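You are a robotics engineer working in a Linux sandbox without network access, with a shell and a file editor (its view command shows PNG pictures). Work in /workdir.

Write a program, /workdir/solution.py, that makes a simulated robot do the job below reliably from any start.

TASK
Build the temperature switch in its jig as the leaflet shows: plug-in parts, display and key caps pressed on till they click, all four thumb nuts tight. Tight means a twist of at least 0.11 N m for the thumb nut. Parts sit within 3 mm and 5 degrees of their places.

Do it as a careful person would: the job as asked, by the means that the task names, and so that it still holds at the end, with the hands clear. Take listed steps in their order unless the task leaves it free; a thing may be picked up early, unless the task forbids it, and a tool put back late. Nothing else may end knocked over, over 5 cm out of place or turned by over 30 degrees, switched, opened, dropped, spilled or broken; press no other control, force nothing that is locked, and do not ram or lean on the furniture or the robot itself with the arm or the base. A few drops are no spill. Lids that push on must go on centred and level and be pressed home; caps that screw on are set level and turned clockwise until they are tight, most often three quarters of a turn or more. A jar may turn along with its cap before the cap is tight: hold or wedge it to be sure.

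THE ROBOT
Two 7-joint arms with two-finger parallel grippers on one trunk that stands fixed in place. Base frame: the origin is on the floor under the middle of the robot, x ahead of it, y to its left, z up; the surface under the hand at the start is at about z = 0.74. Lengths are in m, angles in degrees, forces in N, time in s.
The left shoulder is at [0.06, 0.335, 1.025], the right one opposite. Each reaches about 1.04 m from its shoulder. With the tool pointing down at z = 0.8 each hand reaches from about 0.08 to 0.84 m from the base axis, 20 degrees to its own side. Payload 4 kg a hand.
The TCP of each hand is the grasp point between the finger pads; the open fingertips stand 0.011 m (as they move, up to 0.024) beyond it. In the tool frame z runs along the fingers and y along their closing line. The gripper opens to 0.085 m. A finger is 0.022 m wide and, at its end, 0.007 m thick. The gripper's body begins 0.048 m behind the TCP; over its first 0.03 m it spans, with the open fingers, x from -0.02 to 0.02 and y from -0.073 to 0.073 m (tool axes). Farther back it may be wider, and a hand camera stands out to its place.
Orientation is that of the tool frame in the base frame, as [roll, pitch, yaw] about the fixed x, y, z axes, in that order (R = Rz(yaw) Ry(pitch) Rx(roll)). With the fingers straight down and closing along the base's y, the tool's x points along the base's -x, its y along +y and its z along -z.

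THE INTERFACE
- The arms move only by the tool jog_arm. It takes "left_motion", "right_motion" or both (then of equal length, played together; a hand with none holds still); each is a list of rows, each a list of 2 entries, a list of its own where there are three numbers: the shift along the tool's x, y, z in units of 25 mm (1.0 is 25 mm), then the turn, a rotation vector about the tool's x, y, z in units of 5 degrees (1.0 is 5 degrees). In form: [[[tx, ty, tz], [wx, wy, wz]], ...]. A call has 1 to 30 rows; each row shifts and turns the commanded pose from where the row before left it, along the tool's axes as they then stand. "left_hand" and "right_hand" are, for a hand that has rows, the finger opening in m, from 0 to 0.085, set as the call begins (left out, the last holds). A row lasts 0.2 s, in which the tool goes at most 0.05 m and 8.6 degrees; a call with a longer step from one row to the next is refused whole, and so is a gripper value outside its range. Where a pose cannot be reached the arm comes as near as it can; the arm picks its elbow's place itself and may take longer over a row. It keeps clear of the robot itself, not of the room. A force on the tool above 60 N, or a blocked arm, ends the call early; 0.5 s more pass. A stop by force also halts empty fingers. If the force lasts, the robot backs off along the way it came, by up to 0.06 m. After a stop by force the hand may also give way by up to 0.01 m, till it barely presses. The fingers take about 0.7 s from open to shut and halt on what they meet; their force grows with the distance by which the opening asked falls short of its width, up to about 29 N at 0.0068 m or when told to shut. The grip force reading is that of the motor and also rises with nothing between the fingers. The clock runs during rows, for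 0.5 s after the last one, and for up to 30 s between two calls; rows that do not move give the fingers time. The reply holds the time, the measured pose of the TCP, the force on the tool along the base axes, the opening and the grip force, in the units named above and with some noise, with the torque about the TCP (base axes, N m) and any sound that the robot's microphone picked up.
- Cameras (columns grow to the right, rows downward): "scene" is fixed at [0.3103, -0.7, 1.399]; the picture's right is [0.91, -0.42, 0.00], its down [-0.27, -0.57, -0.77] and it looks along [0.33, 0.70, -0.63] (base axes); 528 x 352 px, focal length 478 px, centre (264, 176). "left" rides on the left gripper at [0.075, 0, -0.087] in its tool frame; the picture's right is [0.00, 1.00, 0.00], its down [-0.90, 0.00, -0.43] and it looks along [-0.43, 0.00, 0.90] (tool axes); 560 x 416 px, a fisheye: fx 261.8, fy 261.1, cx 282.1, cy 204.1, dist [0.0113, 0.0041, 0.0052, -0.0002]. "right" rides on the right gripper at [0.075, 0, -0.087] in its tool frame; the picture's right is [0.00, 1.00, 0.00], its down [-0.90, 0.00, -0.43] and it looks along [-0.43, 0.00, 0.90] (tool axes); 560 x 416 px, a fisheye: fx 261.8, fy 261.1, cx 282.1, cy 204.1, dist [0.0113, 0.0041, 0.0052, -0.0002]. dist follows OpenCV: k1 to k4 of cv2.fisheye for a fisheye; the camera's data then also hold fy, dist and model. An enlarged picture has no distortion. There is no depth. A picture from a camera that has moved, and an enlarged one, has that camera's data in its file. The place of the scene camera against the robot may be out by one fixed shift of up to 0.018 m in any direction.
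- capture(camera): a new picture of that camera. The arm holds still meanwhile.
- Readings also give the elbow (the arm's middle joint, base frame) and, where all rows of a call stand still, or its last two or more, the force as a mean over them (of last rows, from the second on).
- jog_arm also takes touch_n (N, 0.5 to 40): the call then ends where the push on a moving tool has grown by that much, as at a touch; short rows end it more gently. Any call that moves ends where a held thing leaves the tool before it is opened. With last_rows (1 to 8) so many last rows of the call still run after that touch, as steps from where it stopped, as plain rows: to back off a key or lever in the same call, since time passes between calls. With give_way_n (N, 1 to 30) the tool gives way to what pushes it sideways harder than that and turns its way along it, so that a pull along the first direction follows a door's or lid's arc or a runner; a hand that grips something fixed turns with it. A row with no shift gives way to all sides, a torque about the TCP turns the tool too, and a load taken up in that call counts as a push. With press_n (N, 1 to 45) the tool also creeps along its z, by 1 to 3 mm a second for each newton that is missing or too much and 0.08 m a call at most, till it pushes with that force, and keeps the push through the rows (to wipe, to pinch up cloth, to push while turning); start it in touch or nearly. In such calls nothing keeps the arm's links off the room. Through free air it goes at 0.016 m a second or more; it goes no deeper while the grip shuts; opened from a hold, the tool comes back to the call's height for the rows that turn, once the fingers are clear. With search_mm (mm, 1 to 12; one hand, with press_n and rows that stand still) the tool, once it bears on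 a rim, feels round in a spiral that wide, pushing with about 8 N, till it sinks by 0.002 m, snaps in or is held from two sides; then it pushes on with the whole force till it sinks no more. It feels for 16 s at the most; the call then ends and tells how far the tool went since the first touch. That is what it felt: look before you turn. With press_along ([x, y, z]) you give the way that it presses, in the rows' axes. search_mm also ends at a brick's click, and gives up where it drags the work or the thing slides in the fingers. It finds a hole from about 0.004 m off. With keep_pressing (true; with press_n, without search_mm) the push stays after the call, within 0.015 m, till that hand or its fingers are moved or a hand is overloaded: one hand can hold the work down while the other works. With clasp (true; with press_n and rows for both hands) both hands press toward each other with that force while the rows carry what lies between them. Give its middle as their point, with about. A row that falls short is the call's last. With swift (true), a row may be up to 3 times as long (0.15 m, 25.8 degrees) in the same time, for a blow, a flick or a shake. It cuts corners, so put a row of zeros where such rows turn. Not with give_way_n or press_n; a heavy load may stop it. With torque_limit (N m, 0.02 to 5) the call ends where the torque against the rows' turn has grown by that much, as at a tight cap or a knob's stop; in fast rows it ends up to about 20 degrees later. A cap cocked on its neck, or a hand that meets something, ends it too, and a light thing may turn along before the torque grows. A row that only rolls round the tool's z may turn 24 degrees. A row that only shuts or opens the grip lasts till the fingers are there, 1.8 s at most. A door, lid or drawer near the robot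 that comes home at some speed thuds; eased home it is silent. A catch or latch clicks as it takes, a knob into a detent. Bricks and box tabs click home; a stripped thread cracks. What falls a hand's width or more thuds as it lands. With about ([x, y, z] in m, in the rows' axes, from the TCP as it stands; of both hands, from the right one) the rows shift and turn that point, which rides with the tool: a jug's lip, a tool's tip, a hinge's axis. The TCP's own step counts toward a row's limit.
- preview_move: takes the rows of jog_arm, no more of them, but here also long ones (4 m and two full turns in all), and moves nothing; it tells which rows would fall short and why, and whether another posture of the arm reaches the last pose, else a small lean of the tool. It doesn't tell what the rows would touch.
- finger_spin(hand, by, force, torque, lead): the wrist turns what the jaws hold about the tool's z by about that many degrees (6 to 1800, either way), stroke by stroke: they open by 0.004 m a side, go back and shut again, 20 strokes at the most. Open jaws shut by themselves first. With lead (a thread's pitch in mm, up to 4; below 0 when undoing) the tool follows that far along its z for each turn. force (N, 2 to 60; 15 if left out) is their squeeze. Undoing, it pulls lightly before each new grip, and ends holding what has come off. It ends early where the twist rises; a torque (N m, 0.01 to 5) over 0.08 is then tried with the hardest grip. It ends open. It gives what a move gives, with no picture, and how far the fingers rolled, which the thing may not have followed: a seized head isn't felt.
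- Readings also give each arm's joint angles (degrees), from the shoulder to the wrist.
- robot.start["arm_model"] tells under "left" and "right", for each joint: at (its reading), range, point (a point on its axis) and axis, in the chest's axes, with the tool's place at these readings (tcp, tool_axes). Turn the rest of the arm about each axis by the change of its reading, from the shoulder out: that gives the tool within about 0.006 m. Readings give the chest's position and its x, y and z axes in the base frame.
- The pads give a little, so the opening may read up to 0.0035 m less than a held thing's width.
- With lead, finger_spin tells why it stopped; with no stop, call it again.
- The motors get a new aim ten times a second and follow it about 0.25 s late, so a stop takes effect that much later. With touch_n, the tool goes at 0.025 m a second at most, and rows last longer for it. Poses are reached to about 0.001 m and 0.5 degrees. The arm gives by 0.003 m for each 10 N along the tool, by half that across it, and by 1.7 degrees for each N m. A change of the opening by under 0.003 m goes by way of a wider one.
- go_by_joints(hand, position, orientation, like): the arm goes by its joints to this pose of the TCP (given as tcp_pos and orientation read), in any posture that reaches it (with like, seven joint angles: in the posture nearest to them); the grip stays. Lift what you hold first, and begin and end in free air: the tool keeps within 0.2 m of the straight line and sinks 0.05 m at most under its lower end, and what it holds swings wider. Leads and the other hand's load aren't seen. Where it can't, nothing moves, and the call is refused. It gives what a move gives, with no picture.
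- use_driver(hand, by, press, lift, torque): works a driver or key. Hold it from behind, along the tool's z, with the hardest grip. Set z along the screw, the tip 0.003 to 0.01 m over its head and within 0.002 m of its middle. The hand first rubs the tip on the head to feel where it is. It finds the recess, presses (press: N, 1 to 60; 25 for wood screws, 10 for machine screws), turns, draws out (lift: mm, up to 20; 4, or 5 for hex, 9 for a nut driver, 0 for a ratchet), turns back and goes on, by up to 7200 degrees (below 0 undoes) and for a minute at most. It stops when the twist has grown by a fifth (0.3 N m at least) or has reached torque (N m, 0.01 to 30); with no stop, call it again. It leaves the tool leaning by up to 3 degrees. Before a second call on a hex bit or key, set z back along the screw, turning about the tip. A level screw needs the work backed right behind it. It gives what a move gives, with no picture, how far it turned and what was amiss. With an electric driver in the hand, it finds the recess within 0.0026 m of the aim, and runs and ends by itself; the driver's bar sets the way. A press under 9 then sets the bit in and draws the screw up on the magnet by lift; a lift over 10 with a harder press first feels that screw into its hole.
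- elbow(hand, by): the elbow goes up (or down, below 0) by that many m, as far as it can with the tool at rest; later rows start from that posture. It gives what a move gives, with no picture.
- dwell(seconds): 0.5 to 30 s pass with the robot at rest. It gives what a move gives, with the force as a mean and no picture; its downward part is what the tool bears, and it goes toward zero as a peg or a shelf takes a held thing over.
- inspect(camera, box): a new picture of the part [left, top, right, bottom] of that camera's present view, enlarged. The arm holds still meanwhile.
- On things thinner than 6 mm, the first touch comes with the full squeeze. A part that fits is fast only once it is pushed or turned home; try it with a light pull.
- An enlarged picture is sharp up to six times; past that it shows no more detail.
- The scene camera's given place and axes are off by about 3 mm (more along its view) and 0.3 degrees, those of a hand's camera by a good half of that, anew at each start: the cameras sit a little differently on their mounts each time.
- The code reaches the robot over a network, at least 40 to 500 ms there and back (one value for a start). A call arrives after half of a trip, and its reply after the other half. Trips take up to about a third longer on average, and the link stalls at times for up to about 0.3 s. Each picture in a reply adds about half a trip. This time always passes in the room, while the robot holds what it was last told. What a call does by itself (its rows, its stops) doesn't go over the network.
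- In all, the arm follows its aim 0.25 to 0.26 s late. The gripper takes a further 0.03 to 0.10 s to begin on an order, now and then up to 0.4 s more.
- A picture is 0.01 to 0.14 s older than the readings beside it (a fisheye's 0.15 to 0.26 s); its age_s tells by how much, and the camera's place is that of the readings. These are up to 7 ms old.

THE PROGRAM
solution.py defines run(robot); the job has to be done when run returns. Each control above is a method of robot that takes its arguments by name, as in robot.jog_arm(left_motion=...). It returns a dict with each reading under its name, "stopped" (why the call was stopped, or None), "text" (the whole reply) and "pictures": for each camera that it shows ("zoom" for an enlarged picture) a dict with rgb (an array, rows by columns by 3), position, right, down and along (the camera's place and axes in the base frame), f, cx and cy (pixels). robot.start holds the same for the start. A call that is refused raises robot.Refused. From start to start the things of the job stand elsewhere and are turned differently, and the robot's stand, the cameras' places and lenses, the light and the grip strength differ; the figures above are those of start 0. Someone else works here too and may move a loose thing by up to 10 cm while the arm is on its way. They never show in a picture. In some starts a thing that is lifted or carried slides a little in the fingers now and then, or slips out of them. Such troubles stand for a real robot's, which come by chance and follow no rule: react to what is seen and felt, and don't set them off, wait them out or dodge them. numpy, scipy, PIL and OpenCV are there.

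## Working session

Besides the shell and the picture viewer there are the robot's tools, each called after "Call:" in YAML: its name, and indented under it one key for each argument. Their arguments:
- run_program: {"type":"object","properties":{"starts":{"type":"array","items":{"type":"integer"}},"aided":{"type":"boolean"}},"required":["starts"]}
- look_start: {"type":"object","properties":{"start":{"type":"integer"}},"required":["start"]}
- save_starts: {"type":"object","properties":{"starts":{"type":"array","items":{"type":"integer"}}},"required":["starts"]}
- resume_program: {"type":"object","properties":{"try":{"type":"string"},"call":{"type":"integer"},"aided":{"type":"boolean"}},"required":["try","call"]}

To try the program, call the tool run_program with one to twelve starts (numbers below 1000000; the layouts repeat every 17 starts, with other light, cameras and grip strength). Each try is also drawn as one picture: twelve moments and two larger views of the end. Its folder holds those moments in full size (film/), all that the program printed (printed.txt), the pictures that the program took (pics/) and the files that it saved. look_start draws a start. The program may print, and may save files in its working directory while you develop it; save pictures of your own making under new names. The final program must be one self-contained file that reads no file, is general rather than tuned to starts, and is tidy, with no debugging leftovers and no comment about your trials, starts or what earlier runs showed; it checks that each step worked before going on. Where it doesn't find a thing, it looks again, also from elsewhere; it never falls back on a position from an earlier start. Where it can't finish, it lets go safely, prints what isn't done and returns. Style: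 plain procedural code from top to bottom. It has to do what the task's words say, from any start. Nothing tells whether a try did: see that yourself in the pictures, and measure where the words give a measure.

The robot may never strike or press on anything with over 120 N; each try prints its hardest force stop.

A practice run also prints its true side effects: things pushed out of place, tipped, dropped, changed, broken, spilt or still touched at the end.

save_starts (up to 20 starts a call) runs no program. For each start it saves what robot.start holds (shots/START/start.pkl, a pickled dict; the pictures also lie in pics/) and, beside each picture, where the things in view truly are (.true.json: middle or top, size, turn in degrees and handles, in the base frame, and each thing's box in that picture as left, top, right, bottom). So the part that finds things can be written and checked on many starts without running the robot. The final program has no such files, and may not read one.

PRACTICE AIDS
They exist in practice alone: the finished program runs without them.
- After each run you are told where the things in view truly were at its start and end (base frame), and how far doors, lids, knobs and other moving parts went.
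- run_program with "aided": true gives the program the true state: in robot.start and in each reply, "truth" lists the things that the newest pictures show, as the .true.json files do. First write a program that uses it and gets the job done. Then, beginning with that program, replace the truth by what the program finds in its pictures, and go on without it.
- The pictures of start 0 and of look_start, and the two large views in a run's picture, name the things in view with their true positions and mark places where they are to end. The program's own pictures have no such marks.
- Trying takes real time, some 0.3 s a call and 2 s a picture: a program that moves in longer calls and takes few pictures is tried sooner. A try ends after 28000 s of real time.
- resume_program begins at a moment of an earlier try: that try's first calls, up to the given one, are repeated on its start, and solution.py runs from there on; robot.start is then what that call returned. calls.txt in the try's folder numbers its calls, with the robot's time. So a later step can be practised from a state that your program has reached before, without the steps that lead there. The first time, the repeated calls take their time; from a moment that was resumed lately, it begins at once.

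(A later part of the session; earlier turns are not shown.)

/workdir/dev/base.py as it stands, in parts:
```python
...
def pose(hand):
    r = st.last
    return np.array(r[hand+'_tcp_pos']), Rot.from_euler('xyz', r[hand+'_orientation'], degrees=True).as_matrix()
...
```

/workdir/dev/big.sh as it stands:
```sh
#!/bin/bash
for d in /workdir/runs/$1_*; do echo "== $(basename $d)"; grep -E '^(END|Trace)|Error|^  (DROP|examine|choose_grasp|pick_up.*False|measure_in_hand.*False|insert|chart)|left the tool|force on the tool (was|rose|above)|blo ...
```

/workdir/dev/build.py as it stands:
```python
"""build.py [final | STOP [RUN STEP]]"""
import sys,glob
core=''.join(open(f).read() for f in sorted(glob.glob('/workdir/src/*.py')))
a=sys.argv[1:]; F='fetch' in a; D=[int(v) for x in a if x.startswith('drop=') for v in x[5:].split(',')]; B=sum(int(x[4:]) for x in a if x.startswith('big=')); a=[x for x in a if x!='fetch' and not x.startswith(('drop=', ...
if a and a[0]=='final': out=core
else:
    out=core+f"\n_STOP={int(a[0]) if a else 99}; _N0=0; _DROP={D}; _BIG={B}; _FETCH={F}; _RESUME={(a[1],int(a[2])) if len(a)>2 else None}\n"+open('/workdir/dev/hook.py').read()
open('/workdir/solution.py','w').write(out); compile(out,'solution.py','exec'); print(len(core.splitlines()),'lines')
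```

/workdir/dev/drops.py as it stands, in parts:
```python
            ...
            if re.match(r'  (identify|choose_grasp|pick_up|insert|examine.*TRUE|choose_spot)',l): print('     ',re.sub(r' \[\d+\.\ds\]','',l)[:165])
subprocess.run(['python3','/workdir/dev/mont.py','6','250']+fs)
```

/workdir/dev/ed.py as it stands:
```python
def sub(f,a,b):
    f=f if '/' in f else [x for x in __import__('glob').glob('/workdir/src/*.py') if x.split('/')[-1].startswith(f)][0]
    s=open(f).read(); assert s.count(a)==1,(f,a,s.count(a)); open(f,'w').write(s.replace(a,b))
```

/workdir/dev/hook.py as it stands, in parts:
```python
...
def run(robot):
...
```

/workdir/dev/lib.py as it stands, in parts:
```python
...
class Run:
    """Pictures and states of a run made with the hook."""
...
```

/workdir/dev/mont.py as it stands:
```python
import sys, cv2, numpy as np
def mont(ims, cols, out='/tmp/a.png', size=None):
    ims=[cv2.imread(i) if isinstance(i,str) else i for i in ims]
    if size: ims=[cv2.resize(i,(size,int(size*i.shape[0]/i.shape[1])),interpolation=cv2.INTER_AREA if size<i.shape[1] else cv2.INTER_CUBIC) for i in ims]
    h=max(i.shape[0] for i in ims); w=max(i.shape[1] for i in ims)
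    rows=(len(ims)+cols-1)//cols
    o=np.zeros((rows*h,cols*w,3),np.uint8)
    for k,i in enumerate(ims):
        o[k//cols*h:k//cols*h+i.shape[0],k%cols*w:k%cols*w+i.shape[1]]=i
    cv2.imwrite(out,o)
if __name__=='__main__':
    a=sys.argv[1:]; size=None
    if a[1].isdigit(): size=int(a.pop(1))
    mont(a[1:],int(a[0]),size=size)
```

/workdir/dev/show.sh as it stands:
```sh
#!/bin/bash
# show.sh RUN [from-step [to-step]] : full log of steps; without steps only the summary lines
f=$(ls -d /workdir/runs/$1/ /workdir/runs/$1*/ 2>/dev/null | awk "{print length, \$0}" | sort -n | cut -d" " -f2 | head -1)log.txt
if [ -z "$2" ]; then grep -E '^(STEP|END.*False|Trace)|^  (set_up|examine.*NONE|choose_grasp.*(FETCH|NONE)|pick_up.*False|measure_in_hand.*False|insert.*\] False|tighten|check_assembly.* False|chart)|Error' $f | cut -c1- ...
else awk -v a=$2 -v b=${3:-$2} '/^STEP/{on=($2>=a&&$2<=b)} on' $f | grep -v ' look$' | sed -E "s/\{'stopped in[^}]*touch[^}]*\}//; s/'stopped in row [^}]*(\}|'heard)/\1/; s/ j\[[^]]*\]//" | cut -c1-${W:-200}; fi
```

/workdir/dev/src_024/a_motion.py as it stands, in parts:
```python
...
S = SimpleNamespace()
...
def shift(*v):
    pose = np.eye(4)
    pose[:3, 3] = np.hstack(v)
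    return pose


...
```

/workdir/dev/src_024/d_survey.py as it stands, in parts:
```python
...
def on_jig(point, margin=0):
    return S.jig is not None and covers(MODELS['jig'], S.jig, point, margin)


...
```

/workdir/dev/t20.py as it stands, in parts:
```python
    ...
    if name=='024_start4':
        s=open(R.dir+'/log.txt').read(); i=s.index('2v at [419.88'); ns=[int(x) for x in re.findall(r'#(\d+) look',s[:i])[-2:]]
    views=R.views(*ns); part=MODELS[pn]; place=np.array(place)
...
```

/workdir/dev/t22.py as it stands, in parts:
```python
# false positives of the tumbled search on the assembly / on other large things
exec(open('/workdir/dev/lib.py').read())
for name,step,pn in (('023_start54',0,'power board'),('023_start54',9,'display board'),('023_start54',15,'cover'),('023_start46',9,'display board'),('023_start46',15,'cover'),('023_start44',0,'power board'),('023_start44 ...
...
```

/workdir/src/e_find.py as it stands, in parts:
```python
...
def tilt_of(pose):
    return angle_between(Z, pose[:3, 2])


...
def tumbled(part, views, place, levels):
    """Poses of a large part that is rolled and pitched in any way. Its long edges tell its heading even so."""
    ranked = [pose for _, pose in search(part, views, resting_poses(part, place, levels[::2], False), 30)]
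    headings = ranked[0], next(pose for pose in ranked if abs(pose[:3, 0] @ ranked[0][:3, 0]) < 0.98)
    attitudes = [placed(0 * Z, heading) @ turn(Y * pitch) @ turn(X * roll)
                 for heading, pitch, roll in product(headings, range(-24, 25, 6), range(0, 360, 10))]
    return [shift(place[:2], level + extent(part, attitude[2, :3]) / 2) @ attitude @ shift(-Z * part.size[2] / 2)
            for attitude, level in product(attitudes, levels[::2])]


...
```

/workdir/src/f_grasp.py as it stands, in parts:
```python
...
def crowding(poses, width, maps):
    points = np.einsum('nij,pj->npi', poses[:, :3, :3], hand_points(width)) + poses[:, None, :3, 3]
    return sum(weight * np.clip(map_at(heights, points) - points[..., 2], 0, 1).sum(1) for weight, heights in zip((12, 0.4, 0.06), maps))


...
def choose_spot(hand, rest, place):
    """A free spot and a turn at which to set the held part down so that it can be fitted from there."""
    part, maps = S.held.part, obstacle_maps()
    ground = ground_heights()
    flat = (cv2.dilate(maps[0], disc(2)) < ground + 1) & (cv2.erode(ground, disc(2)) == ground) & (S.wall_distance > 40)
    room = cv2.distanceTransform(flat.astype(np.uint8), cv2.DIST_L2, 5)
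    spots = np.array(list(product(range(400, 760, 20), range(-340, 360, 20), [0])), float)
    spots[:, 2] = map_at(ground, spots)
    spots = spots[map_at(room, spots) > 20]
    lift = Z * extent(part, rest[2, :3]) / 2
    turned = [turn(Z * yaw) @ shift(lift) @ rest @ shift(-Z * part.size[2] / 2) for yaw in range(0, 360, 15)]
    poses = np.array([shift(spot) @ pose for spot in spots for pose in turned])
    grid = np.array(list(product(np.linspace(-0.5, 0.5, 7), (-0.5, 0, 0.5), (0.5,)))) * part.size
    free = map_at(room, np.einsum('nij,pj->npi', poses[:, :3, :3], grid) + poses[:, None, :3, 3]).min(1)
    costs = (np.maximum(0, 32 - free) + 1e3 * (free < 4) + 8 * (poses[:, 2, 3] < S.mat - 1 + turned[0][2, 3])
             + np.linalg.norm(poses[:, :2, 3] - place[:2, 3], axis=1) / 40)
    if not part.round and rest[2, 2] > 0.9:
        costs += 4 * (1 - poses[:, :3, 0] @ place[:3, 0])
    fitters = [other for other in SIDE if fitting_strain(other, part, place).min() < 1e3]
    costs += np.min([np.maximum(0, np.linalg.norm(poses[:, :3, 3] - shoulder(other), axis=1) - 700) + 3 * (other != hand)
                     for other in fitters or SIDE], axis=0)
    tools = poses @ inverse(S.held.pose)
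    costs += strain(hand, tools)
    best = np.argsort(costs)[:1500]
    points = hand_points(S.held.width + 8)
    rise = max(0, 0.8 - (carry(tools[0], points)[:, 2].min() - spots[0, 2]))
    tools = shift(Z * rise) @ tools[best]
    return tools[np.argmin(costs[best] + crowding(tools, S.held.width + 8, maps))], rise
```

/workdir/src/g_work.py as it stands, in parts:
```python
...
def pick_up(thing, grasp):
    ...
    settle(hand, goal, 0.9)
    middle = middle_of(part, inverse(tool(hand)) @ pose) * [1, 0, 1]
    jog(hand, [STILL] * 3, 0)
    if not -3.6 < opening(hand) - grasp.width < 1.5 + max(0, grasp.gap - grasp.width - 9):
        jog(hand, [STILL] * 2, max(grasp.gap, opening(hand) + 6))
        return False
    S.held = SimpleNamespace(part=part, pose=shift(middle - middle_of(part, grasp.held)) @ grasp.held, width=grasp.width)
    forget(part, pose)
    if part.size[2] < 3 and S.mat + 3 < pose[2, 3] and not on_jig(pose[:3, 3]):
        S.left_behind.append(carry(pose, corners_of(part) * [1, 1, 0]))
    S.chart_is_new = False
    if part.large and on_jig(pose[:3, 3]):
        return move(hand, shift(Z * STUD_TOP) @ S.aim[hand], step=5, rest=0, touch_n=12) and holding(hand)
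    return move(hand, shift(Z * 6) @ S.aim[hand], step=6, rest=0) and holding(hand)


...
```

Call:
run_program:
  starts: [1,10,35,2,3,5]
  aided: true

```text
start 1: the program ran to its end; ended at 286 s after 120 calls; force stops 0; side effects: none; picture: runs/025_start1/film.png
truly, at the start (base frame, m): power board middle [0.58, 0.23, 0.763], turned -90.0 degrees; board pillar middle [0.486, -0.032, 0.762], turned 159.0 degrees; board pillar middle [0.765, 0.074, 0.762], turned -21.0 degrees; board pillar middle [0.593, -0.194, 0.762], turned 88.0 degrees; board pillar middle [0.591, -0.225, 0.762], turned -176.0 degrees; display board middle [0.664, 0.23, 0.765], turned -90.0 degrees; case cover middle [0.756, 0.353, 0.771], turned 15.0 degrees; plug-in relay middle [0.587, 0.419, 0.759], turned 97.0 degrees; blade fuse middle [0.727, 0.201, 0.76], turned 94.0 degrees; buzzer middle [0.667, -0.005, 0.758], turned -75.0 degrees; output connector middle [0.722, 0.127, 0.759], turned 77.0 degrees; display module middle [0.548, -0.047, 0.757], turned -114.0 degrees; key cap middle [0.809, -0.204, 0.746], turned 127.0 degrees; key cap middle [0.516, 0.217, 0.757], turned 146.0 degrees; key cap middle [0.59, -0.139, 0.757], turned -13.0 degrees; key cap middle [0.716, -0.182, 0.757], turned 54.0 degrees
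truly, at the end (base frame, m): power board middle [0.591, 0.07, 0.765], turned -90.0 degrees; board pillar middle [0.486, -0.032, 0.762], turned 159.0 degrees; board pillar middle [0.765, 0.074, 0.762], turned -21.0 degrees; board pillar middle [0.593, -0.194, 0.762], turned 88.0 degrees; board pillar middle [0.591, -0.225, 0.762], turned -176.0 degrees; display board middle [0.664, 0.23, 0.765], turned -90.0 degrees; case cover middle [0.756, 0.353, 0.771], turned 15.0 degrees; plug-in relay middle [0.587, 0.419, 0.759], turned 97.0 degrees; blade fuse middle [0.727, 0.201, 0.76], turned 94.0 degrees; buzzer middle [0.667, -0.005, 0.758], turned -75.0 degrees; output connector middle [0.722, 0.127, 0.759], turned 77.0 degrees; display module middle [0.548, -0.047, 0.757], turned -114.0 degrees; key cap middle [0.809, -0.204, 0.746], turned 127.0 degrees; key cap middle [0.516, 0.217, 0.757], turned 146.0 degrees; key cap middle [0.59, -0.139, 0.757], turned -13.0 degrees; key cap middle [0.716, -0.182, 0.757], turned 54.0 degrees
Not done: connector, buzzer, fuse, relay, pillar, pillar, pillar, pillar, display board, green cap, yellow cap, blue cap, red cap, display, cover, nut, nut, nut, nut

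start 10: the program ran to its end; ended at 225 s after 97 calls; force stops 0; side effects: none; picture: runs/025_start10/film.png
truly, at the start (base frame, m): power board middle [0.58, 0.08, 0.763], turned -90.0 degrees; board pillar middle [0.706, -0.311, 0.762], turned 65.0 degrees; board pillar middle [0.647, -0.126, 0.762], turned -32.0 degrees; board pillar middle [0.547, 0.0, 0.762], turned -18.0 degrees; board pillar middle [0.616, -0.4, 0.762], turned 119.0 degrees; display board middle [0.664, 0.08, 0.765], turned -90.0 degrees; case cover middle [0.755, 0.08, 0.771], turned -90.0 degrees; plug-in relay middle [0.662, 0.276, 0.759], turned 141.0 degrees; blade fuse middle [0.51, 0.107, 0.76], turned -135.0 degrees; buzzer middle [0.683, 0.19, 0.758], turned -177.0 degrees; output connector middle [0.517, -0.013, 0.759], turned 97.0 degrees; display module middle [0.765, -0.249, 0.757], turned 33.0 degrees; key cap middle [0.667, -0.063, 0.757], turned 160.0 degrees; key cap middle [0.569, -0.29, 0.757], turned 165.0 degrees; key cap middle [0.575, -0.26, 0.757], turned 153.0 degrees; key cap middle [0.504, -0.23, 0.757], turned -5.0 degrees
truly, at the end (base frame, m): power board middle [0.543, -0.071, 0.76], turned -87.0 degrees; board pillar middle [0.706, -0.311, 0.762], turned 65.0 degrees; board pillar middle [0.647, -0.126, 0.762], turned -32.0 degrees; board pillar middle [0.547, 0.0, 0.762], turned -18.0 degrees; board pillar middle [0.616, -0.4, 0.762], turned 119.0 degrees; display board middle [0.664, 0.08, 0.765], turned -90.0 degrees; case cover middle [0.755, 0.08, 0.771], turned -90.0 degrees; blade fuse middle [0.51, 0.107, 0.76], turned -135.0 degrees; buzzer middle [0.683, 0.19, 0.758], turned -177.0 degrees; output connector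 middle [0.503, -0.01, 0.759], turned 82.0 degrees; display module middle [0.765, -0.249, 0.757], turned 33.0 degrees; key cap middle [0.667, -0.063, 0.757], turned 160.0 degrees; key cap middle [0.569, -0.29, 0.757], turned 165.0 degrees; key cap middle [0.575, -0.26, 0.757], turned 153.0 degrees; key cap middle [0.504, -0.23, 0.757], turned -5.0 degrees; thumb nut middle [0.707, -0.429, 0.756], turned -18.0 degrees
Not done: power board, connector, buzzer, fuse, relay, pillar, pillar, pillar, pillar, display board, green cap, yellow cap, blue cap, red cap, display, cover, nut, nut, nut, nut

start 35: the program ran to its end; ended at 560 s after 183 calls; force stops 0; side effects: none; picture: runs/025_start35/film.png
truly, at the start (base frame, m): power board middle [0.58, 0.23, 0.763], turned -90.0 degrees; board pillar middle [0.486, -0.032, 0.762], turned 159.0 degrees; board pillar middle [0.765, 0.074, 0.762], turned -21.0 degrees; board pillar middle [0.593, -0.194, 0.762], turned 88.0 degrees; board pillar middle [0.591, -0.225, 0.762], turned -176.0 degrees; display board middle [0.664, 0.23, 0.765], turned -90.0 degrees; case cover middle [0.756, 0.353, 0.771], turned 15.0 degrees; plug-in relay middle [0.587, 0.419, 0.759], turned 97.0 degrees; blade fuse middle [0.727, 0.201, 0.76], turned 94.0 degrees; buzzer middle [0.667, -0.005, 0.758], turned -75.0 degrees; output connector middle [0.722, 0.127, 0.759], turned 77.0 degrees; display module middle [0.548, -0.047, 0.757], turned -114.0 degrees; key cap middle [0.809, -0.204, 0.746], turned 127.0 degrees; key cap middle [0.516, 0.217, 0.757], turned 146.0 degrees; key cap middle [0.59, -0.139, 0.757], turned -13.0 degrees; key cap middle [0.716, -0.182, 0.757], turned 54.0 degrees
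truly, at the end (base frame, m): power board middle [0.591, 0.07, 0.765], turned -90.0 degrees; board pillar middle [0.486, -0.032, 0.762], turned 159.0 degrees; board pillar middle [0.765, 0.074, 0.762], turned -21.0 degrees; board pillar middle [0.593, -0.194, 0.762], turned 88.0 degrees; board pillar middle [0.591, -0.225, 0.762], turned -176.0 degrees; display board middle [0.664, 0.23, 0.765], turned -90.0 degrees; case cover middle [0.756, 0.353, 0.771], turned 15.0 degrees; plug-in relay middle [0.587, 0.419, 0.759], turned 97.0 degrees; blade fuse middle [0.727, 0.201, 0.76], turned 94.0 degrees; buzzer middle [0.667, -0.005, 0.758], turned -75.0 degrees; output connector middle [0.722, 0.127, 0.759], turned 77.0 degrees; display module middle [0.548, -0.047, 0.757], turned -114.0 degrees; key cap middle [0.809, -0.204, 0.746], turned 127.0 degrees; key cap middle [0.516, 0.217, 0.757], turned 146.0 degrees; key cap middle [0.59, -0.139, 0.757], turned -13.0 degrees; key cap middle [0.716, -0.182, 0.757], turned 54.0 degrees
Not done: connector, buzzer, fuse, relay, pillar, pillar, pillar, pillar, display board, green cap, yellow cap, blue cap, red cap, display, cover, nut, nut, nut, nut

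start 2: the program ran to its end; ended at 424 s after 136 calls; force stops 0; side effects: none; picture: runs/025_start2/film.png
truly, at the start (base frame, m): power board middle [0.58, 0.23, 0.763], turned -90.0 degrees; board pillar middle [0.667, 0.137, 0.762], turned -146.0 degrees; board pillar middle [0.522, 0.108, 0.762], turned 21.0 degrees; board pillar middle [0.523, -0.095, 0.762], turned 63.0 degrees; board pillar middle [0.769, 0.124, 0.762], turned 54.0 degrees; display board middle [0.664, 0.23, 0.765], turned -90.0 degrees; case cover middle [0.842, 0.381, 0.76], turned -87.0 degrees; plug-in relay middle [0.505, 0.143, 0.759], turned -35.0 degrees; blade fuse middle [0.66, 0.382, 0.76], turned -74.0 degrees; buzzer middle [0.693, 0.014, 0.758], turned 124.0 degrees; output connector middle [0.755, 0.168, 0.759], turned 100.0 degrees; display module middle [0.703, -0.187, 0.757], turned -138.0 degrees; key cap middle [0.69, 0.064, 0.757], turned 140.0 degrees; key cap middle [0.77, 0.045, 0.757], turned 149.0 degrees; key cap middle [0.497, 0.005, 0.757], turned 12.0 degrees; key cap middle [0.716, -0.278, 0.757], turned 87.0 degrees
truly, at the end (base frame, m): power board middle [0.591, 0.07, 0.765], turned -90.0 degrees; board pillar middle [0.667, 0.137, 0.762], turned -146.0 degrees; board pillar middle [0.522, 0.108, 0.762], turned 21.0 degrees; board pillar middle [0.509, -0.094, 0.756], turned 86.0 degrees; board pillar middle [0.769, 0.124, 0.762], turned 54.0 degrees; display board middle [0.664, 0.23, 0.765], turned -90.0 degrees; case cover middle [0.842, 0.381, 0.76], turned -87.0 degrees; plug-in relay middle [0.505, 0.143, 0.759], turned -35.0 degrees; buzzer middle [0.693, 0.014, 0.758], turned 124.0 degrees; output connector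 middle [0.755, 0.168, 0.759], turned 100.0 degrees; display module middle [0.703, -0.187, 0.757], turned -138.0 degrees; key cap middle [0.69, 0.064, 0.757], turned 140.0 degrees; key cap middle [0.497, 0.005, 0.757], turned 12.0 degrees; key cap middle [0.716, -0.278, 0.757], turned 87.0 degrees; thumb nut middle [0.751, -0.278, 0.756], turned 170.0 degrees; thumb nut middle [0.588, -0.131, 0.756], turned 101.0 degrees
Not done: connector, buzzer, fuse, relay, pillar, pillar, pillar, pillar, display board, green cap, yellow cap, blue cap, red cap, display, cover, nut, nut, nut, nut

start 3: the program ran to its end; ended at 274 s after 118 calls; force stops 0; side effects: none; picture: runs/025_start3/film.png
truly, at the start (base frame, m): power board middle [0.58, 0.23, 0.763], turned -90.0 degrees; board pillar middle [0.81, -0.147, 0.749], turned 106.0 degrees; board pillar middle [0.662, -0.036, 0.762], turned 129.0 degrees; board pillar middle [0.778, 0.09, 0.762], turned -118.0 degrees; board pillar middle [0.658, -0.25, 0.762], turned -135.0 degrees; display board middle [0.664, 0.23, 0.765], turned -90.0 degrees; case cover middle [0.755, 0.23, 0.771], turned -90.0 degrees; plug-in relay middle [0.827, 0.321, 0.748], turned 52.0 degrees; blade fuse middle [0.532, 0.08, 0.76], turned 142.0 degrees; buzzer middle [0.488, 0.192, 0.758], turned 140.0 degrees; output connector middle [0.675, 0.359, 0.759], turned 175.0 degrees; display module middle [0.529, -0.094, 0.757], turned 140.0 degrees; key cap middle [0.707, -0.233, 0.757], turned 56.0 degrees; key cap middle [0.761, -0.102, 0.757], turned 0.0 degrees; key cap middle [0.636, -0.016, 0.757], turned 89.0 degrees; key cap middle [0.713, 0.017, 0.757], turned 77.0 degrees
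truly, at the end (base frame, m): power board middle [0.59, 0.07, 0.765], turned -90.0 degrees; board pillar middle [0.81, -0.147, 0.749], turned 106.0 degrees; board pillar middle [0.662, -0.036, 0.762], turned 129.0 degrees; board pillar middle [0.778, 0.09, 0.762], turned -118.0 degrees; board pillar middle [0.658, -0.25, 0.762], turned -135.0 degrees; display board middle [0.664, 0.23, 0.765], turned -90.0 degrees; case cover middle [0.755, 0.23, 0.771], turned -90.0 degrees; plug-in relay middle [0.827, 0.321, 0.748], turned 52.0 degrees; blade fuse middle [0.532, 0.08, 0.76], turned 142.0 degrees; buzzer middle [0.488, 0.192, 0.758], turned 140.0 degrees; output connector middle [0.675, 0.359, 0.759], turned 175.0 degrees; display module middle [0.529, -0.094, 0.757], turned 140.0 degrees; key cap middle [0.707, -0.233, 0.757], turned 56.0 degrees; key cap middle [0.761, -0.102, 0.757], turned 0.0 degrees; key cap middle [0.713, 0.017, 0.757], turned 77.0 degrees; thumb nut middle [0.644, 0.026, 0.756], turned -41.0 degrees
Not done: connector, buzzer, fuse, relay, pillar, pillar, pillar, pillar, display board, green cap, yellow cap, blue cap, red cap, display, cover, nut, nut, nut, nut

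start 5: the program ran to its end; ended at 319 s after 123 calls; force stops 0; side effects: none; picture: runs/025_start5/film.png
truly, at the start (base frame, m): power board middle [0.58, 0.08, 0.763], turned -90.0 degrees; board pillar middle [0.712, -0.034, 0.762], turned 151.0 degrees; board pillar middle [0.507, -0.267, 0.762], turned 121.0 degrees; board pillar middle [0.559, -0.162, 0.762], turned 163.0 degrees; board pillar middle [0.795, -0.252, 0.762], turned -121.0 degrees; display board middle [0.664, 0.08, 0.765], turned -90.0 degrees; case cover middle [0.823, 0.261, 0.766], turned -82.0 degrees; plug-in relay middle [0.591, 0.273, 0.759], turned -41.0 degrees; blade fuse middle [0.653, -0.093, 0.76], turned 123.0 degrees; buzzer middle [0.76, 0.077, 0.758], turned -133.0 degrees; output connector middle [0.53, 0.063, 0.759], turned 76.0 degrees; display module middle [0.771, -0.106, 0.757], turned -95.0 degrees; key cap middle [0.551, -0.216, 0.757], turned -167.0 degrees; key cap middle [0.495, -0.139, 0.757], turned 42.0 degrees; key cap middle [0.741, -0.421, 0.757], turned 40.0 degrees; key cap middle [0.589, -0.189, 0.757], turned 6.0 degrees
truly, at the end (base frame, m): power board middle [0.59, -0.08, 0.765], turned -90.0 degrees; board pillar middle [0.712, -0.034, 0.762], turned 151.0 degrees; board pillar middle [0.507, -0.267, 0.762], turned 121.0 degrees; board pillar middle [0.559, -0.162, 0.762], turned 163.0 degrees; board pillar middle [0.795, -0.252, 0.762], turned -121.0 degrees; display board middle [0.664, 0.08, 0.765], turned -90.0 degrees; case cover middle [0.823, 0.261, 0.766], turned -82.0 degrees; plug-in relay middle [0.591, 0.273, 0.759], turned -41.0 degrees; blade fuse middle [0.653, -0.093, 0.76], turned 123.0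 degrees; buzzer middle [0.76, 0.077, 0.758], turned -133.0 degrees; output connector middle [0.53, 0.063, 0.759], turned 76.0 degrees; display module middle [0.771, -0.106, 0.757], turned -95.0 degrees; key cap middle [0.551, -0.216, 0.757], turned -167.0 degrees; key cap middle [0.495, -0.139, 0.757], turned 42.0 degrees; key cap middle [0.741, -0.421, 0.757], turned 40.0 degrees; key cap middle [0.589, -0.189, 0.757], turned 6.0 degrees
Not done: connector, buzzer, fuse, relay, pillar, pillar, pillar, pillar, display board, green cap, yellow cap, blue cap, red cap, display, cover, nut, nut, nut, nut
```

```bash
cd /workdir; dev/big.sh 025
```

```text
== 025_start1
 chart
 ex [588.72 70.23 756.05] tilt 0.0 yaw -90.2
 chart
 ex [580.23 230.09 759.46] tilt 0.0 yaw -90.0 T [-0.2, -0.1, 2.7], -90.0, 0)]
 g left cost 0.9 direct gap 59 w 50.9 [580.23 230.09 777.58] lean [0. 0.] yaw 90.0
 DROP power board [-5.33 84.19]
 ex [583.15 190.07 759.07] tilt 3.4 yaw -91.9 T [-0.2, -0.0, 3.1], -92.0, 3)]
 g left cost 4.6 direct gap 59 w 50.9 [583.32 189.01 777.16] lean [3.4 0.5] yaw 88.1
 DROP power board [3.91 4.03]
 ex [595.06 73.87 802.23] tilt 0.0 yaw -89.5 T [-0.1, 0.1, 3.0], -89.0, 0)]
 g left cost 0.8 direct gap 59 w 50.9 [595.06 73.87 820.35] lean [0. 0.] yaw 90.5
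 DROP power board [ 3.03 -5.52]
 ex [593.66 64.99 802.55] tilt 0.0 yaw -90.2 T [-0.7, 0.0, 2.6], -90.0, 0)]
 g left cost 0.9 direct gap 59 w 50.9 [593.66 64.99 820.67] lean [0. 0.] yaw 89.8
 #109 t252 l r17 {'touch_n': 4} [589.8 70. 798. ] lean [-0.1 -0.2] yaw 90.0 F[0.0, 1.4, 0.2] w0.0 j[55.3,
 insert False clicked False err [ 0.02 -0.24 18.48]
 ex [591.06 70.4 761.58] tilt 0.0 yaw -90.1 T [-0.1, -0.4, 2.6], -90.0, 0)]
END 0 power board True
== 025_start10
 chart
 ex [588.48 -80.78 754.11] tilt 0.0 yaw -90.2
 chart
 ex [580.02 80.16 759.9 ] tilt 0.0 yaw -90.0 T [-0.0, -0.2, 2.3], -90.0, 0)]
 g left cost 0.8 direct gap 59 w 50.9 [580.02 80.16 778.02] lean [-0. 0.] yaw 90.0
 DROP power board [-23.37 28.57]
 ex [549.22 -73.84 779.37] tilt 26.1 yaw -87.7 T [-1.1, -0.8, 1.9], -88.0, 26)]
 g right cost 66.2 FETCH up [0. 0. 1.] gap 60 w 50.9 [546.27 -82.93 793.93] lean [ 32. -10.3] yaw -89.3
 ex [419.02 -60.06 739.9 ] tilt 0.0 yaw -89.5 T [-0.0, 0.1, 2.3], -90.0, 0)]
 g right cost 8.6 direct gap 32 w 23.9 [418.92 -49.06 765.9 ] lean [ 0. -0.] yaw -89.5
 DROP power board [-38.83 4.51]
 ex [543.99 -70.9 756.23] tilt 12.2 yaw -87.2 T [-0.8, -0.1, 3.0], -87.0, 13)]
 g NONE
END 0 power board False
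== 025_start2
 chart
 ex [589.38 70.51 755.26] tilt 0.0 yaw -90.1
 chart
 ex [580.35 230.37 759.82] tilt 0.0 yaw -90.0 T [-0.3, -0.4, 2.4], -90.0, 0)]
 g left cost 0.9 direct gap 59 w 50.9 [580.35 230.37 777.94] lean [0. 0.] yaw 90.0
 DROP power board [-1.75 27.6 ]
 ex [590.39 75.63 780.76] tilt 24.8 yaw -89.9 T [-0.4, -1.3, 2.5], -90.0, 25)]
 g left cost 0.8 direct gap 59 w 50.9 [590.35 68.02 797.21] lean [24.8 -0.1] yaw 90.0
 DROP power board [ 9.45 34.75]
 ex [595.17 105.12 775.9 ] tilt 48.4 yaw -80.6 T [-2.6, -1.0, 1.6], -81.0, 49)]
 g left cost 63.5 FETCH up [0. 0.5 0.87] gap 31 w 6.5 [603.59 106.38 807. ] lean [-2.5 16.4] yaw 99.5
 ex [ 641.57 -100.8 754.93] tilt 9.5 yaw 84.6 T [0.3, -0.2, 3.3], 84.0, 10)]
 g right cost 10.3 direct gap 32 w 23.9 [ 644.81 -112.01 780.64] lean [0.6 9.5] yaw 84.5
 DROP power board [ 1.91 -6.33]
 ex [593.81 64.5 802.69] tilt 0.0 yaw -89.4 T [-0.8, -0.5, 2.5], -89.0, 0)]
 g left cost 0.8 direct gap 59 w 50.9 [593.81 64.5 820.82] lean [0. 0.] yaw 90.6
 insert True clicked False err [ 1.25 -0.58 0.28]
END 0 power board True
== 025_start3
 chart
 ex [592.24 68.95 756.17] tilt 0.0 yaw -89.8
 chart
 ex [580.25 230.18 760.2 ] tilt 0.0 yaw -90.0 T [-0.2, -0.2, 2.0], -90.0, 0)]
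 g left cost 0.9 direct gap 59 w 50.9 [580.25 230.18 778.32] lean [-0. -0.] yaw 90.0
 DROP power board [-2.2 35.13]
 ex [588.24 75.21 781.6 ] tilt 25.0 yaw -90.0 T [-0.2, -0.9, 1.7], -90.0, 25)]
 g left cost 0.8 direct gap 59 w 50.9 [588.2 67.56 798.03] lean [25. -0.2] yaw 90.0
 DROP power board [-17.47 -9.55]
 ex [570.27 64.96 781.7 ] tilt 25.1 yaw -87.4 T [-0.3, 0.7, 2.6], -87.0, 25)]
 g left cost 1.1 direct gap 59 w 50.9 [569.89 72.64 798.11] lean [-25.1 -1.3] yaw 92.7
 DROP power board [0.98 4.3 ]
 ex [591.39 74. 802.89] tilt 0.0 yaw -90.0 T [-0.4, -0.0, 2.3], -90.0, 0)]
 g left cost 0.9 direct gap 59 w 50.9 [591.39 74. 821.02] lean [-0. 0.] yaw 90.0
 insert True clicked False err [ 0.14 -0.19 0.01]
END 0 power board True
== 025_start35
 chart
 ex [588.05 69.85 754.77] tilt 0.0 yaw -90.2
 chart
 ex [580.03 230.08 759.48] tilt 0.0 yaw -89.9 T [-0.0, -0.1, 2.7], -90.0, 0)]
 g left cost 0.9 direct gap 59 w 50.9 [580.03 230.08 777.6 ] lean [-0. 0.] yaw 90.1
 DROP power board [-3.86 63.02]
 ex NONE
 chart
 ex NONE
 ex [586.92 144.81 785.7 ] tilt 37.2 yaw -90.0 T [0.1, 1.7, 2.7], -90.0, 37)]
 g left cost 1.4 direct gap 59 w 50.9 [586.87 155.76 800.14] lean [-37.2 -0.2] yaw 90.1
 DROP power board [ 6.96 -3.78]
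 ex [600.17 66.77 780.5 ] tilt 67.2 yaw -90.1 T [-2.4, -0.8, 1.2], -90.0, 68)]
 g left cost 53.6 FETCH up [0. 0.5 0.87] gap 20 w 6.5 [607.59 66.77 811.65] lean [-0. 14.8] yaw 89.9
 ex [ 681.03 -249.23 750.7 ] tilt 0.0 yaw 3.1 T [-0.0, 0.2, 2.5], 3.0, 0)]
 g right cost 12.2 direct gap 32 w 23.9 [ 670.04 -249.83 776.7 ] lean [ 0. -0.] yaw -176.9
 DROP power board [ 65.22 -231.75]
 ex [ 654.1 -160.24 750.7 ] tilt 0.0 yaw -89.5 T [-0.1, 0.2, 2.5], -89.0, 0)]
 g right cost 8.9 direct gap 32 w 23.9 [ 654. -149.24 776.7 ] lean [0. 0.] yaw -89.5
 insert True clicked False err [-0.35 0.4 0.43]
END 0 power board True
== 025_start5
 chart
 ex [590.64 -78.97 757.64] tilt 0.0 yaw -90.0
 chart
 ex [580.44 80.19 759.89] tilt 0.0 yaw -89.9 T [-0.4, -0.2, 2.3], -90.0, 0)]
 g left cost 3.6 direct gap 59 w 50.9 [580.44 80.19 778.01] lean [ 0. -0.] yaw 90.1
 DROP power board [-1.2 18.45]
 ex [588.98 -74.13 780.79] tilt 24.4 yaw -90.2 T [0.0, -1.5, 2.5], -90.0, 25)]
 g right cost 1.1 direct gap 59 w 50.9 [588.97 -81.63 797.3 ] lean [24.4 -0. ] yaw -90.2
 DROP power board [ 2.29 -1.37]
 ex [593.3 -81.76 802.9 ] tilt 0.0 yaw -89.8 T [-0.3, -0.2, 2.3], -90.0, 0)]
 g right cost 0.9 direct gap 59 w 50.9 [593.3 -81.76 821.03] lean [0. 0.] yaw -89.8
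 DROP power board [-16.46 9.53]
 ex [569.18 -73.98 781.22] tilt 25.1 yaw -93.5 T [-0.2, -0.7, 3.1], -94.0, 25)]
 g right cost 1.1 direct gap 59 w 50.9 [568.53 -81.64 797.63] lean [25. -2.1] yaw -93.7
 insert True clicked False err [ 0.01 -0.05 0.06]
END 0 power board True
```

```bash
cd /workdir; W=190 dev/show.sh 025_start2 0 | awk '/FETCH/{on=1} on' | head -32; W=190 dev/show.sh 025_start35 0 | awk '/FETCH/{on=1} on' | head -24; cat > /tmp/v.py <<'E'
exec(open('/workdir/dev/lib.py').read())
import re,subprocess
R=Run('025_start2'); s=open(R.dir+'/log.txt').read(); i=s.index('FETCH'); ns=[int(x) for x in re.findall(r'#(\d+) look',s[:i])[-2:]+re.findall(r'#(\d+) look',s[i:])[:4]]
subprocess.run(['python3','/workdir/dev/mont.py','3','420']+[R.pics[k][0] for k in ns])
E
python3 /tmp/v.py
```

```text
  choose_grasp [0.5s] left cost 63.5 FETCH up [0.   0.5  0.87] gap 31 w 6.5 [603.59 106.38 807.  ] lean [-2.5 16.4] yaw 99.5
    #86 t284 l r7 {'left_hand': 30.6} [614.2 108.3 841.5] lean [-2.6 16.4] yaw 99.3 F[0.1, 0.0, -0.3] w30.2  
    #87 t286 l r7 {'touch_n': 5} [610.  107.6 829.7] lean [-2.5 16.4] yaw 99.3 F[0.6, -0.5, -0.5] w30.2  
    #89 t289 l r8 {'touch_n': 4} [604.  107.  806.7] lean [-2.5 16.4] yaw 99.3 F[-0.3, -0.1, -0.1] w30.2  
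    #90 t291 l r3 {'left_hand': 0.0} [605.1 106.1 811.5] lean [-2.7 16.3] yaw 99.3 F[1.2, -0.9, 7.1] w6.3  
    #91 t294 l r12 {'touch_n': 12} [603.3 106.3 853.3] lean [-2.5 16.4] yaw 99.3 F[0.0, -0.8, 0.3] w6.7  
  pick_up [0.1s] True share 0.78 [ 0.53 -0.8  31.75] tilt 90.0 yaw 0.0
  choose_spot [0.5s] [ 632.51 -100.53  780.08] lean [ -0. -60.] yaw -90.0 rise 0.0
    #92 t301 l r30  [606.9 -57.6 851.3] lean [ -0.4 -43.6] yaw -50.0 F[0.2, 0.4, 0.4] w6.7  
    #93 t304 l r9  [ 606.7 -100.6  845.2] lean [  0.  -59.9] yaw -89.8 F[-0.4, -0.5, -0.4] w6.7  
    #94 t308 l r9 {'touch_n': 5} [632.3 -99.8 793.7] lean [  0.  -59.9] yaw -89.8 F[0.6, 0.2, -0.7] w6.7  
    #95 t310 l r13 {'touch_n': 2} [ 633.1 -101.2  782.3] lean [  0.2 -60.2] yaw -90.0 F[-0.3, 0.2, 0.9] w6.7  stopped in row 9 (left hand): TOUCH
    #96 t312 l r2 {'left_hand': 14.7} [ 632.9 -100.7  782. ] lean [  0.2 -60.2] yaw -90.0 F[1.3, 0.2, 0.4] w14.7  
    #97 t314 l r9  [ 583.5 -100.9  842.4] lean [  0.2 -60.2] yaw -90.0 F[-0.4, 0.3, -0.1] w14.7  
    #98 t321 l r30  [ 451.4  332.3 1006.9] lean [-0.2 -8. ] yaw 65.1 F[0.6, 0.1, 0.8] w14.7  
    #99 t324 l r6  [ 431.   401.3 1020.3] lean [-0.3  0.2] yaw 90.0 F[-0.6, -0.2, 0.2] w14.7  
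    #100 t327 r r15 {'right_hand': 85.0} [ 731.9 -184.9  863. ] lean [ 0.1 -0. ] yaw -90.1 F[-0.8, 0.7, 0.4] w85.2  
    #102 t331 r r9 {'right_hand': 85.0} [630.3 -96.5 862.3] lean [ 0.1 -0. ] yaw -90.1 F[0.6, -0.5, 0.3] w85.2  
  identify [1.0s] ['power board'] 2v at [ 660.65 -100.57  766.52] -> power board 0.81 [ 641.57 -100.8   754.93] tilt 9.5 yaw 84.6
  examine [1.0s] power board -> power board [ 641.57 -100.8   754.93] tilt 9.5 yaw 84.6 TRUE [('power board', [0.3, -0.2, 3.3], 84.0, 10)]
  choose_grasp [0.0s] right cost 10.3 direct gap 32 w 23.9 [ 644.81 -112.01  780.64] lean [0.6 9.5] yaw 84.5
    #104 t338 r r27 {'right_hand': 31.9} [ 655.1 -113.7  841.5] lean [0.6 9.4] yaw 84.3 F[0.3, -0.2, 0.5] w31.8  
    #105 t342 r r9 {'touch_n': 5} [ 648.7 -112.3  804.9] lean [0.6 9.4] yaw 84.4 F[-0.6, -0.4, -0.2] w31.8  
    #107 t345 r r8 {'touch_n': 4} [ 644.  -111.8  781. ] lean [0.6 9.4] yaw 84.4 F[0.6, -0.7, -0.4] w31.8  
    #108 t347 r r3 {'right_hand': 0.0} [ 644.1 -111.7  781.7] lean [0.6 9.4] yaw 84.4 F[0.9, 0.5, 1.7] w23.5  
    #109 t348 r r4  [ 645.  -111.8  787.4] lean [0.6 9.4] yaw 84.4 F[0.1, 0.7, -0.2] w23.5  
  pick_up [0.1s] True share 0.81 [-10.85   0.    26.05] tilt 180.0 yaw 180.0
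    #110 t355 r r30  [593.1  74.4 842.3] lean [-0.1 -0. ] yaw -89.8 F[0.1, 0.0, 0.0] w23.5  
    #111 t357 r r2 {'right_hand': 30.5} [593.1  74.5 842.8] lean [-0.1 -0. ] yaw -89.9 F[-0.4, 0.0, -0.2] w30.8  
    #112 t358 r r2 {'right_hand': 0.0} [593.1  74.5 842.8] lean [-0.1 -0. ] yaw -89.9 F[-0.4, -0.5, 0.4] w0.0  
  DROP power board [ 1.91 -6.33]
    #113 t360 r r2 {'right_hand': 8.0} [593.1  74.5 842.7] lean [-0.1 -0. ] yaw -89.9 F[-0.6, 0.5, -0.8] w8.0  
  choose_grasp [0.4s] left cost 53.6 FETCH up [0.   0.5  0.87] gap 20 w 6.5 [607.59  66.77 811.65] lean [-0.  14.8] yaw 89.9
    #127 t450 l r5 {'left_hand': 20.4} [615.9  67.1 840.5] lean [ 0.1 14.7] yaw 89.8 F[-1.1, -0.1, 0.9] w20.4  
    #128 t452 l r6 {'touch_n': 5} [613.3  68.4 834.6] lean [ 0.1 14.7] yaw 89.8 F[-0.2, 0.2, 0.2] w20.4  
    #130 t454 l r8 {'touch_n': 4} [608.1  67.8 811.4] lean [ 0.2 14.7] yaw 89.7 F[0.1, -0.2, -0.1] w20.4  
    #131 t455 l r3 {'touch_n': 4} [607.7  67.1 811.9] lean [-0.2 14.9] yaw 90.0 F[1.3, 1.1, 0.4] w20.4  
    #132 t456 l r3 {'left_hand': 0.0} [607.6  67.1 812.1] lean [-0.1 14.9] yaw 90.0 F[-0.5, 0.5, 0.8] w6.2  
    #133 t459 l r12 {'touch_n': 12} [607.1  67.  858.9] lean [-0.2 14.8] yaw 90.0 F[-0.1, -0.6, 0.4] w6.2  
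  pick_up [0.1s] True share 0.7 [ 0.22 -0.8  32.19] tilt 90.0 yaw 0.0
  choose_spot [0.4s] [ 679.78 -232.12  780.2 ] lean [-60.   0.] yaw 180.0 rise 0.0
    #134 t465 l r25  [ 680.2 -205.8  847.5] lean [-60.    0.3] yaw -179.9 F[0.5, 0.5, -0.4] w7.0  
    #135 t469 l r9 {'touch_n': 5} [ 680.7 -231.8  794.7] lean [-60.  -0.] yaw -179.6 F[0.0, 0.2, -0.2] w7.0  
    #136 t471 l r14 {'touch_n': 2} [ 680.9 -231.6  782.3] lean [-60.  -0.] yaw -179.6 F[0.6, 0.0, 1.5] w7.0  stopped in row 11 (left hand): TOUCH
    #137 t472 l r2 {'left_hand': 15.0} [ 680.1 -231.1  782.5] lean [-60.   -0.1] yaw -179.7 F[-0.4, -0.8, 0.1] w14.8  
    #138 t475 l r9  [ 679.7 -182.5  842.2] lean [-60.   -0.1] yaw -179.5 F[-0.3, 0.4, 0.8] w14.8  
    #139 t481 l r26  [ 432.2  400.  1018.4] lean [ 0.1 -0.3] yaw 90.0 F[-0.6, 0.9, 0.2] w14.8  
    #140 t484 r r15 {'right_hand': 85.0} [ 752.4 -254.3  860.1] lean [0.1 0. ] yaw -90.0 F[-0.5, 0.7, -0.5] w84.8  
    #142 t487 r r9 {'right_hand': 85.0} [ 642.  -255.8  862.2] lean [0.1 0. ] yaw -90.0 F[0.2, -0.2, -0.8] w84.8  
  identify [0.8s] ['power board'] 2v at [ 681.13 -259.48  766.2 ] -> power board 0.83 [ 681.05 -249.15  750.9 ] tilt 0.1 yaw 3.1
  examine [0.9s] power board -> power board [ 681.03 -249.23  750.7 ] tilt 0.0 yaw 3.1 TRUE [('power board', [-0.0, 0.2, 2.5], 3.0, 0)]
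  choose_grasp [0.0s] right cost 12.2 direct gap 32 w 23.9 [ 670.04 -249.83  776.7 ] lean [ 0. -0.] yaw -176.9
    #144 t491 r r14 {'right_hand': 31.9} [ 669.9 -250.6  842.9] lean [0.1 0. ] yaw -177.0 F[0.3, -0.3, 0.5] w32.5  
    #145 t494 r r10 {'touch_n': 5} [ 670.2 -250.   801.1] lean [ 0.1 -0.1] yaw -176.9 F[-0.3, -0.3, 0.8] w32.5  
    #147 t496 r r8 {'touch_n': 4} [ 671.  -249.1  777.4] lean [ 0.1 -0.1] yaw -177.0 F[-0.1, -0.1, 0.1] w32.5  
    #148 t498 r r3 {'touch_n': 4} [ 670.4 -250.   777.6] lean [ 0.1 -0.1] yaw -177.0 F[-0.5, -0.9, -0.2] w32.5  
```

View /tmp/a.png

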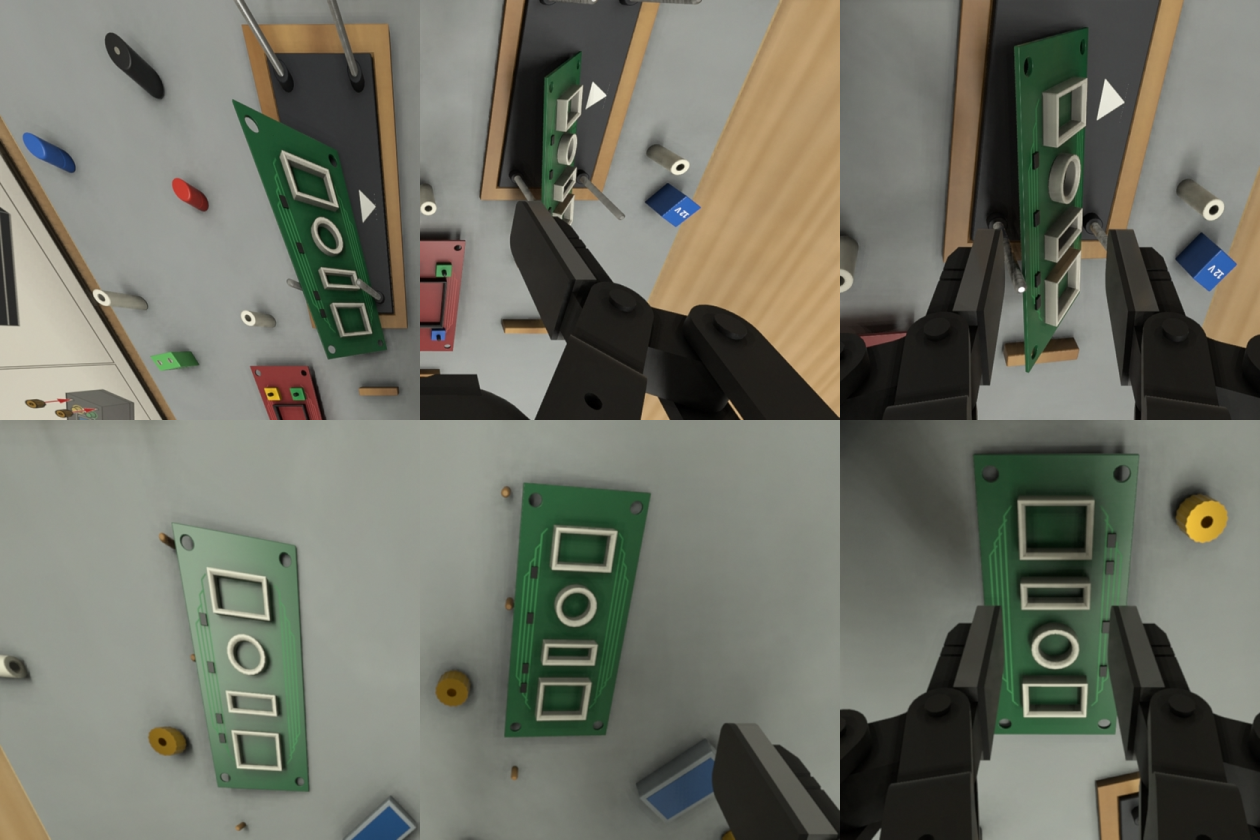

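```bash
cd /workdir; cat > /tmp/e.py <<'E'
exec(open('/workdir/dev/ed.py').read())
sub('f_','''    return tools[np.argmin(costs[best] + crowding(tools, S.held.width + 8, maps))], rise''',
'''    crowded = sum(crowding(tools @ shift(-Z * back), S.held.width + 8, maps) for back in (0, 12, 24))
    return tools[np.argmin(costs[best] + crowded)], rise''')
sub('g_','''    if part.size[2] < 3 and S.mat + 3 < pose[2, 3] and not on_jig(pose[:3, 3]):''','''    if part.socket and 3 < pose[2, 3] - S.mat < 15 and tilt_of(pose) < 2 and not on_jig(pose[:3, 3]):''')
sub('e_','range(-24, 25, 6)','range(-42, 43, 6)')
E
python3 /tmp/e.py; for r in 023_start54 023_start46 023_start44 023_start35 023_start49; do echo $r $(grep -E '^STEP (9|15) ' runs/$r/log.txt); done; python3 dev/build.py big=5 10 023_start44 9
```

```text
023_start54 STEP 9 display board call 395 t 905.6 STEP 15 cover call 564 t 1281.2
023_start46 STEP 9 display board call 286 t 523.6 STEP 15 cover call 496 t 925.5
023_start44 STEP 9 display board call 277 t 596.8 STEP 15 cover call 442 t 952.0
023_start35 STEP 9 display board call 300 t 563.3 STEP 15 cover call 477 t 876.5
023_start49 STEP 9 display board call 363 t 712.9 STEP 15 cover call 555 t 1082.3
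1412 lines
```

Call:
resume_program:
  try: "023_start44"
  call: 277
  aided: true

```text
start 44: the program ran to its end; ended at 1585 s after 285 calls; force stops 0; side effects: none; picture: runs/026_start44/film.png
truly, at the start (base frame, m): power board middle [0.58, 0.08, 0.763], turned -90.0 degrees; board pillar middle [0.706, -0.311, 0.762], turned 65.0 degrees; board pillar middle [0.647, -0.126, 0.762], turned -32.0 degrees; board pillar middle [0.547, 0.0, 0.762], turned -18.0 degrees; board pillar middle [0.616, -0.4, 0.762], turned 119.0 degrees; display board middle [0.664, 0.08, 0.765], turned -90.0 degrees; case cover middle [0.755, 0.08, 0.771], turned -90.0 degrees; plug-in relay middle [0.662, 0.276, 0.759], turned 141.0 degrees; blade fuse middle [0.51, 0.107, 0.76], turned -135.0 degrees; buzzer middle [0.683, 0.19, 0.758], turned -177.0 degrees; output connector middle [0.517, -0.013, 0.759], turned 97.0 degrees; display module middle [0.765, -0.249, 0.757], turned 33.0 degrees; key cap middle [0.667, -0.063, 0.757], turned 160.0 degrees; key cap middle [0.569, -0.29, 0.757], turned 165.0 degrees; key cap middle [0.575, -0.26, 0.757], turned 152.0 degrees; key cap middle [0.504, -0.23, 0.757], turned -5.0 degrees
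truly, at the end (base frame, m): power board middle [0.59, -0.08, 0.765], turned -90.0 degrees; board pillar middle [0.61, -0.028, 0.775], turned 83.0 degrees; board pillar middle [0.611, -0.132, 0.775], turned -82.0 degrees; board pillar middle [0.569, -0.029, 0.775], turned 9.0 degrees; board pillar middle [0.57, -0.133, 0.775], turned 154.0 degrees; display board middle [0.59, -0.08, 0.79], turned -90.0 degrees; case cover middle [0.755, 0.08, 0.771], turned -90.0 degrees; plug-in relay middle [0.59, -0.045, 0.772], turned -90.0 degrees; blade fuse middle [0.59, -0.069, 0.773], turned -90.0 degrees; buzzer middle [0.591, -0.091, 0.771], turned 73.0 degrees; output connector middle [0.591, -0.115, 0.772], turned 90.0 degrees; display module middle [0.765, -0.249, 0.757], turned 33.0 degrees; key cap middle [0.667, -0.063, 0.757], turned 160.0 degrees; key cap middle [0.569, -0.29, 0.757], turned 165.0 degrees; key cap middle [0.575, -0.26, 0.757], turned 152.0 degrees; key cap middle [0.504, -0.23, 0.757], turned -5.0 degrees
failed green cap
```

Call:
resume_program:
  try: "023_start44"
  call: 277
  aided: true

```text
start 44: the program ran to its end; ended at 658 s after 22 calls; force stops 0; side effects: none; picture: runs/027_start44/film.png
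truly, at the start (base frame, m): power board middle [0.58, 0.08, 0.763], turned -90.0 degrees; board pillar middle [0.706, -0.311, 0.762], turned 65.0 degrees; board pillar middle [0.647, -0.126, 0.762], turned -32.0 degrees; board pillar middle [0.547, 0.0, 0.762], turned -18.0 degrees; board pillar middle [0.616, -0.4, 0.762], turned 119.0 degrees; display board middle [0.664, 0.08, 0.765], turned -90.0 degrees; case cover middle [0.755, 0.08, 0.771], turned -90.0 degrees; plug-in relay middle [0.662, 0.276, 0.759], turned 141.0 degrees; blade fuse middle [0.51, 0.107, 0.76], turned -135.0 degrees; buzzer middle [0.683, 0.19, 0.758], turned -177.0 degrees; output connector middle [0.517, -0.013, 0.759], turned 97.0 degrees; display module middle [0.765, -0.249, 0.757], turned 33.0 degrees; key cap middle [0.667, -0.063, 0.757], turned 160.0 degrees; key cap middle [0.569, -0.29, 0.757], turned 165.0 degrees; key cap middle [0.575, -0.26, 0.757], turned 152.0 degrees; key cap middle [0.504, -0.23, 0.757], turned -5.0 degrees
truly, at the end (base frame, m): power board middle [0.591, -0.079, 0.765], turned -90.0 degrees; board pillar middle [0.61, -0.028, 0.775], turned 82.0 degrees; board pillar middle [0.611, -0.132, 0.775], turned -83.0 degrees; board pillar middle [0.57, -0.028, 0.775], turned 8.0 degrees; board pillar middle [0.57, -0.132, 0.775], turned 154.0 degrees; display board middle [0.637, -0.009, 0.762], turned -73.0 degrees; case cover middle [0.755, 0.08, 0.771], turned -90.0 degrees; plug-in relay middle [0.591, -0.044, 0.772], turned -90.0 degrees; blade fuse middle [0.591, -0.068, 0.773], turned -90.0 degrees; buzzer middle [0.591, -0.09, 0.771], turned 72.0 degrees; output connector middle [0.591, -0.114, 0.772], turned 90.0 degrees; display module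 middle [0.765, -0.249, 0.757], turned 33.0 degrees; key cap middle [0.686, -0.062, 0.757], turned 122.0 degrees; key cap middle [0.569, -0.29, 0.757], turned 165.0 degrees; key cap middle [0.575, -0.26, 0.757], turned 152.0 degrees; key cap middle [0.504, -0.23, 0.757], turned -5.0 degrees
failed display board
```

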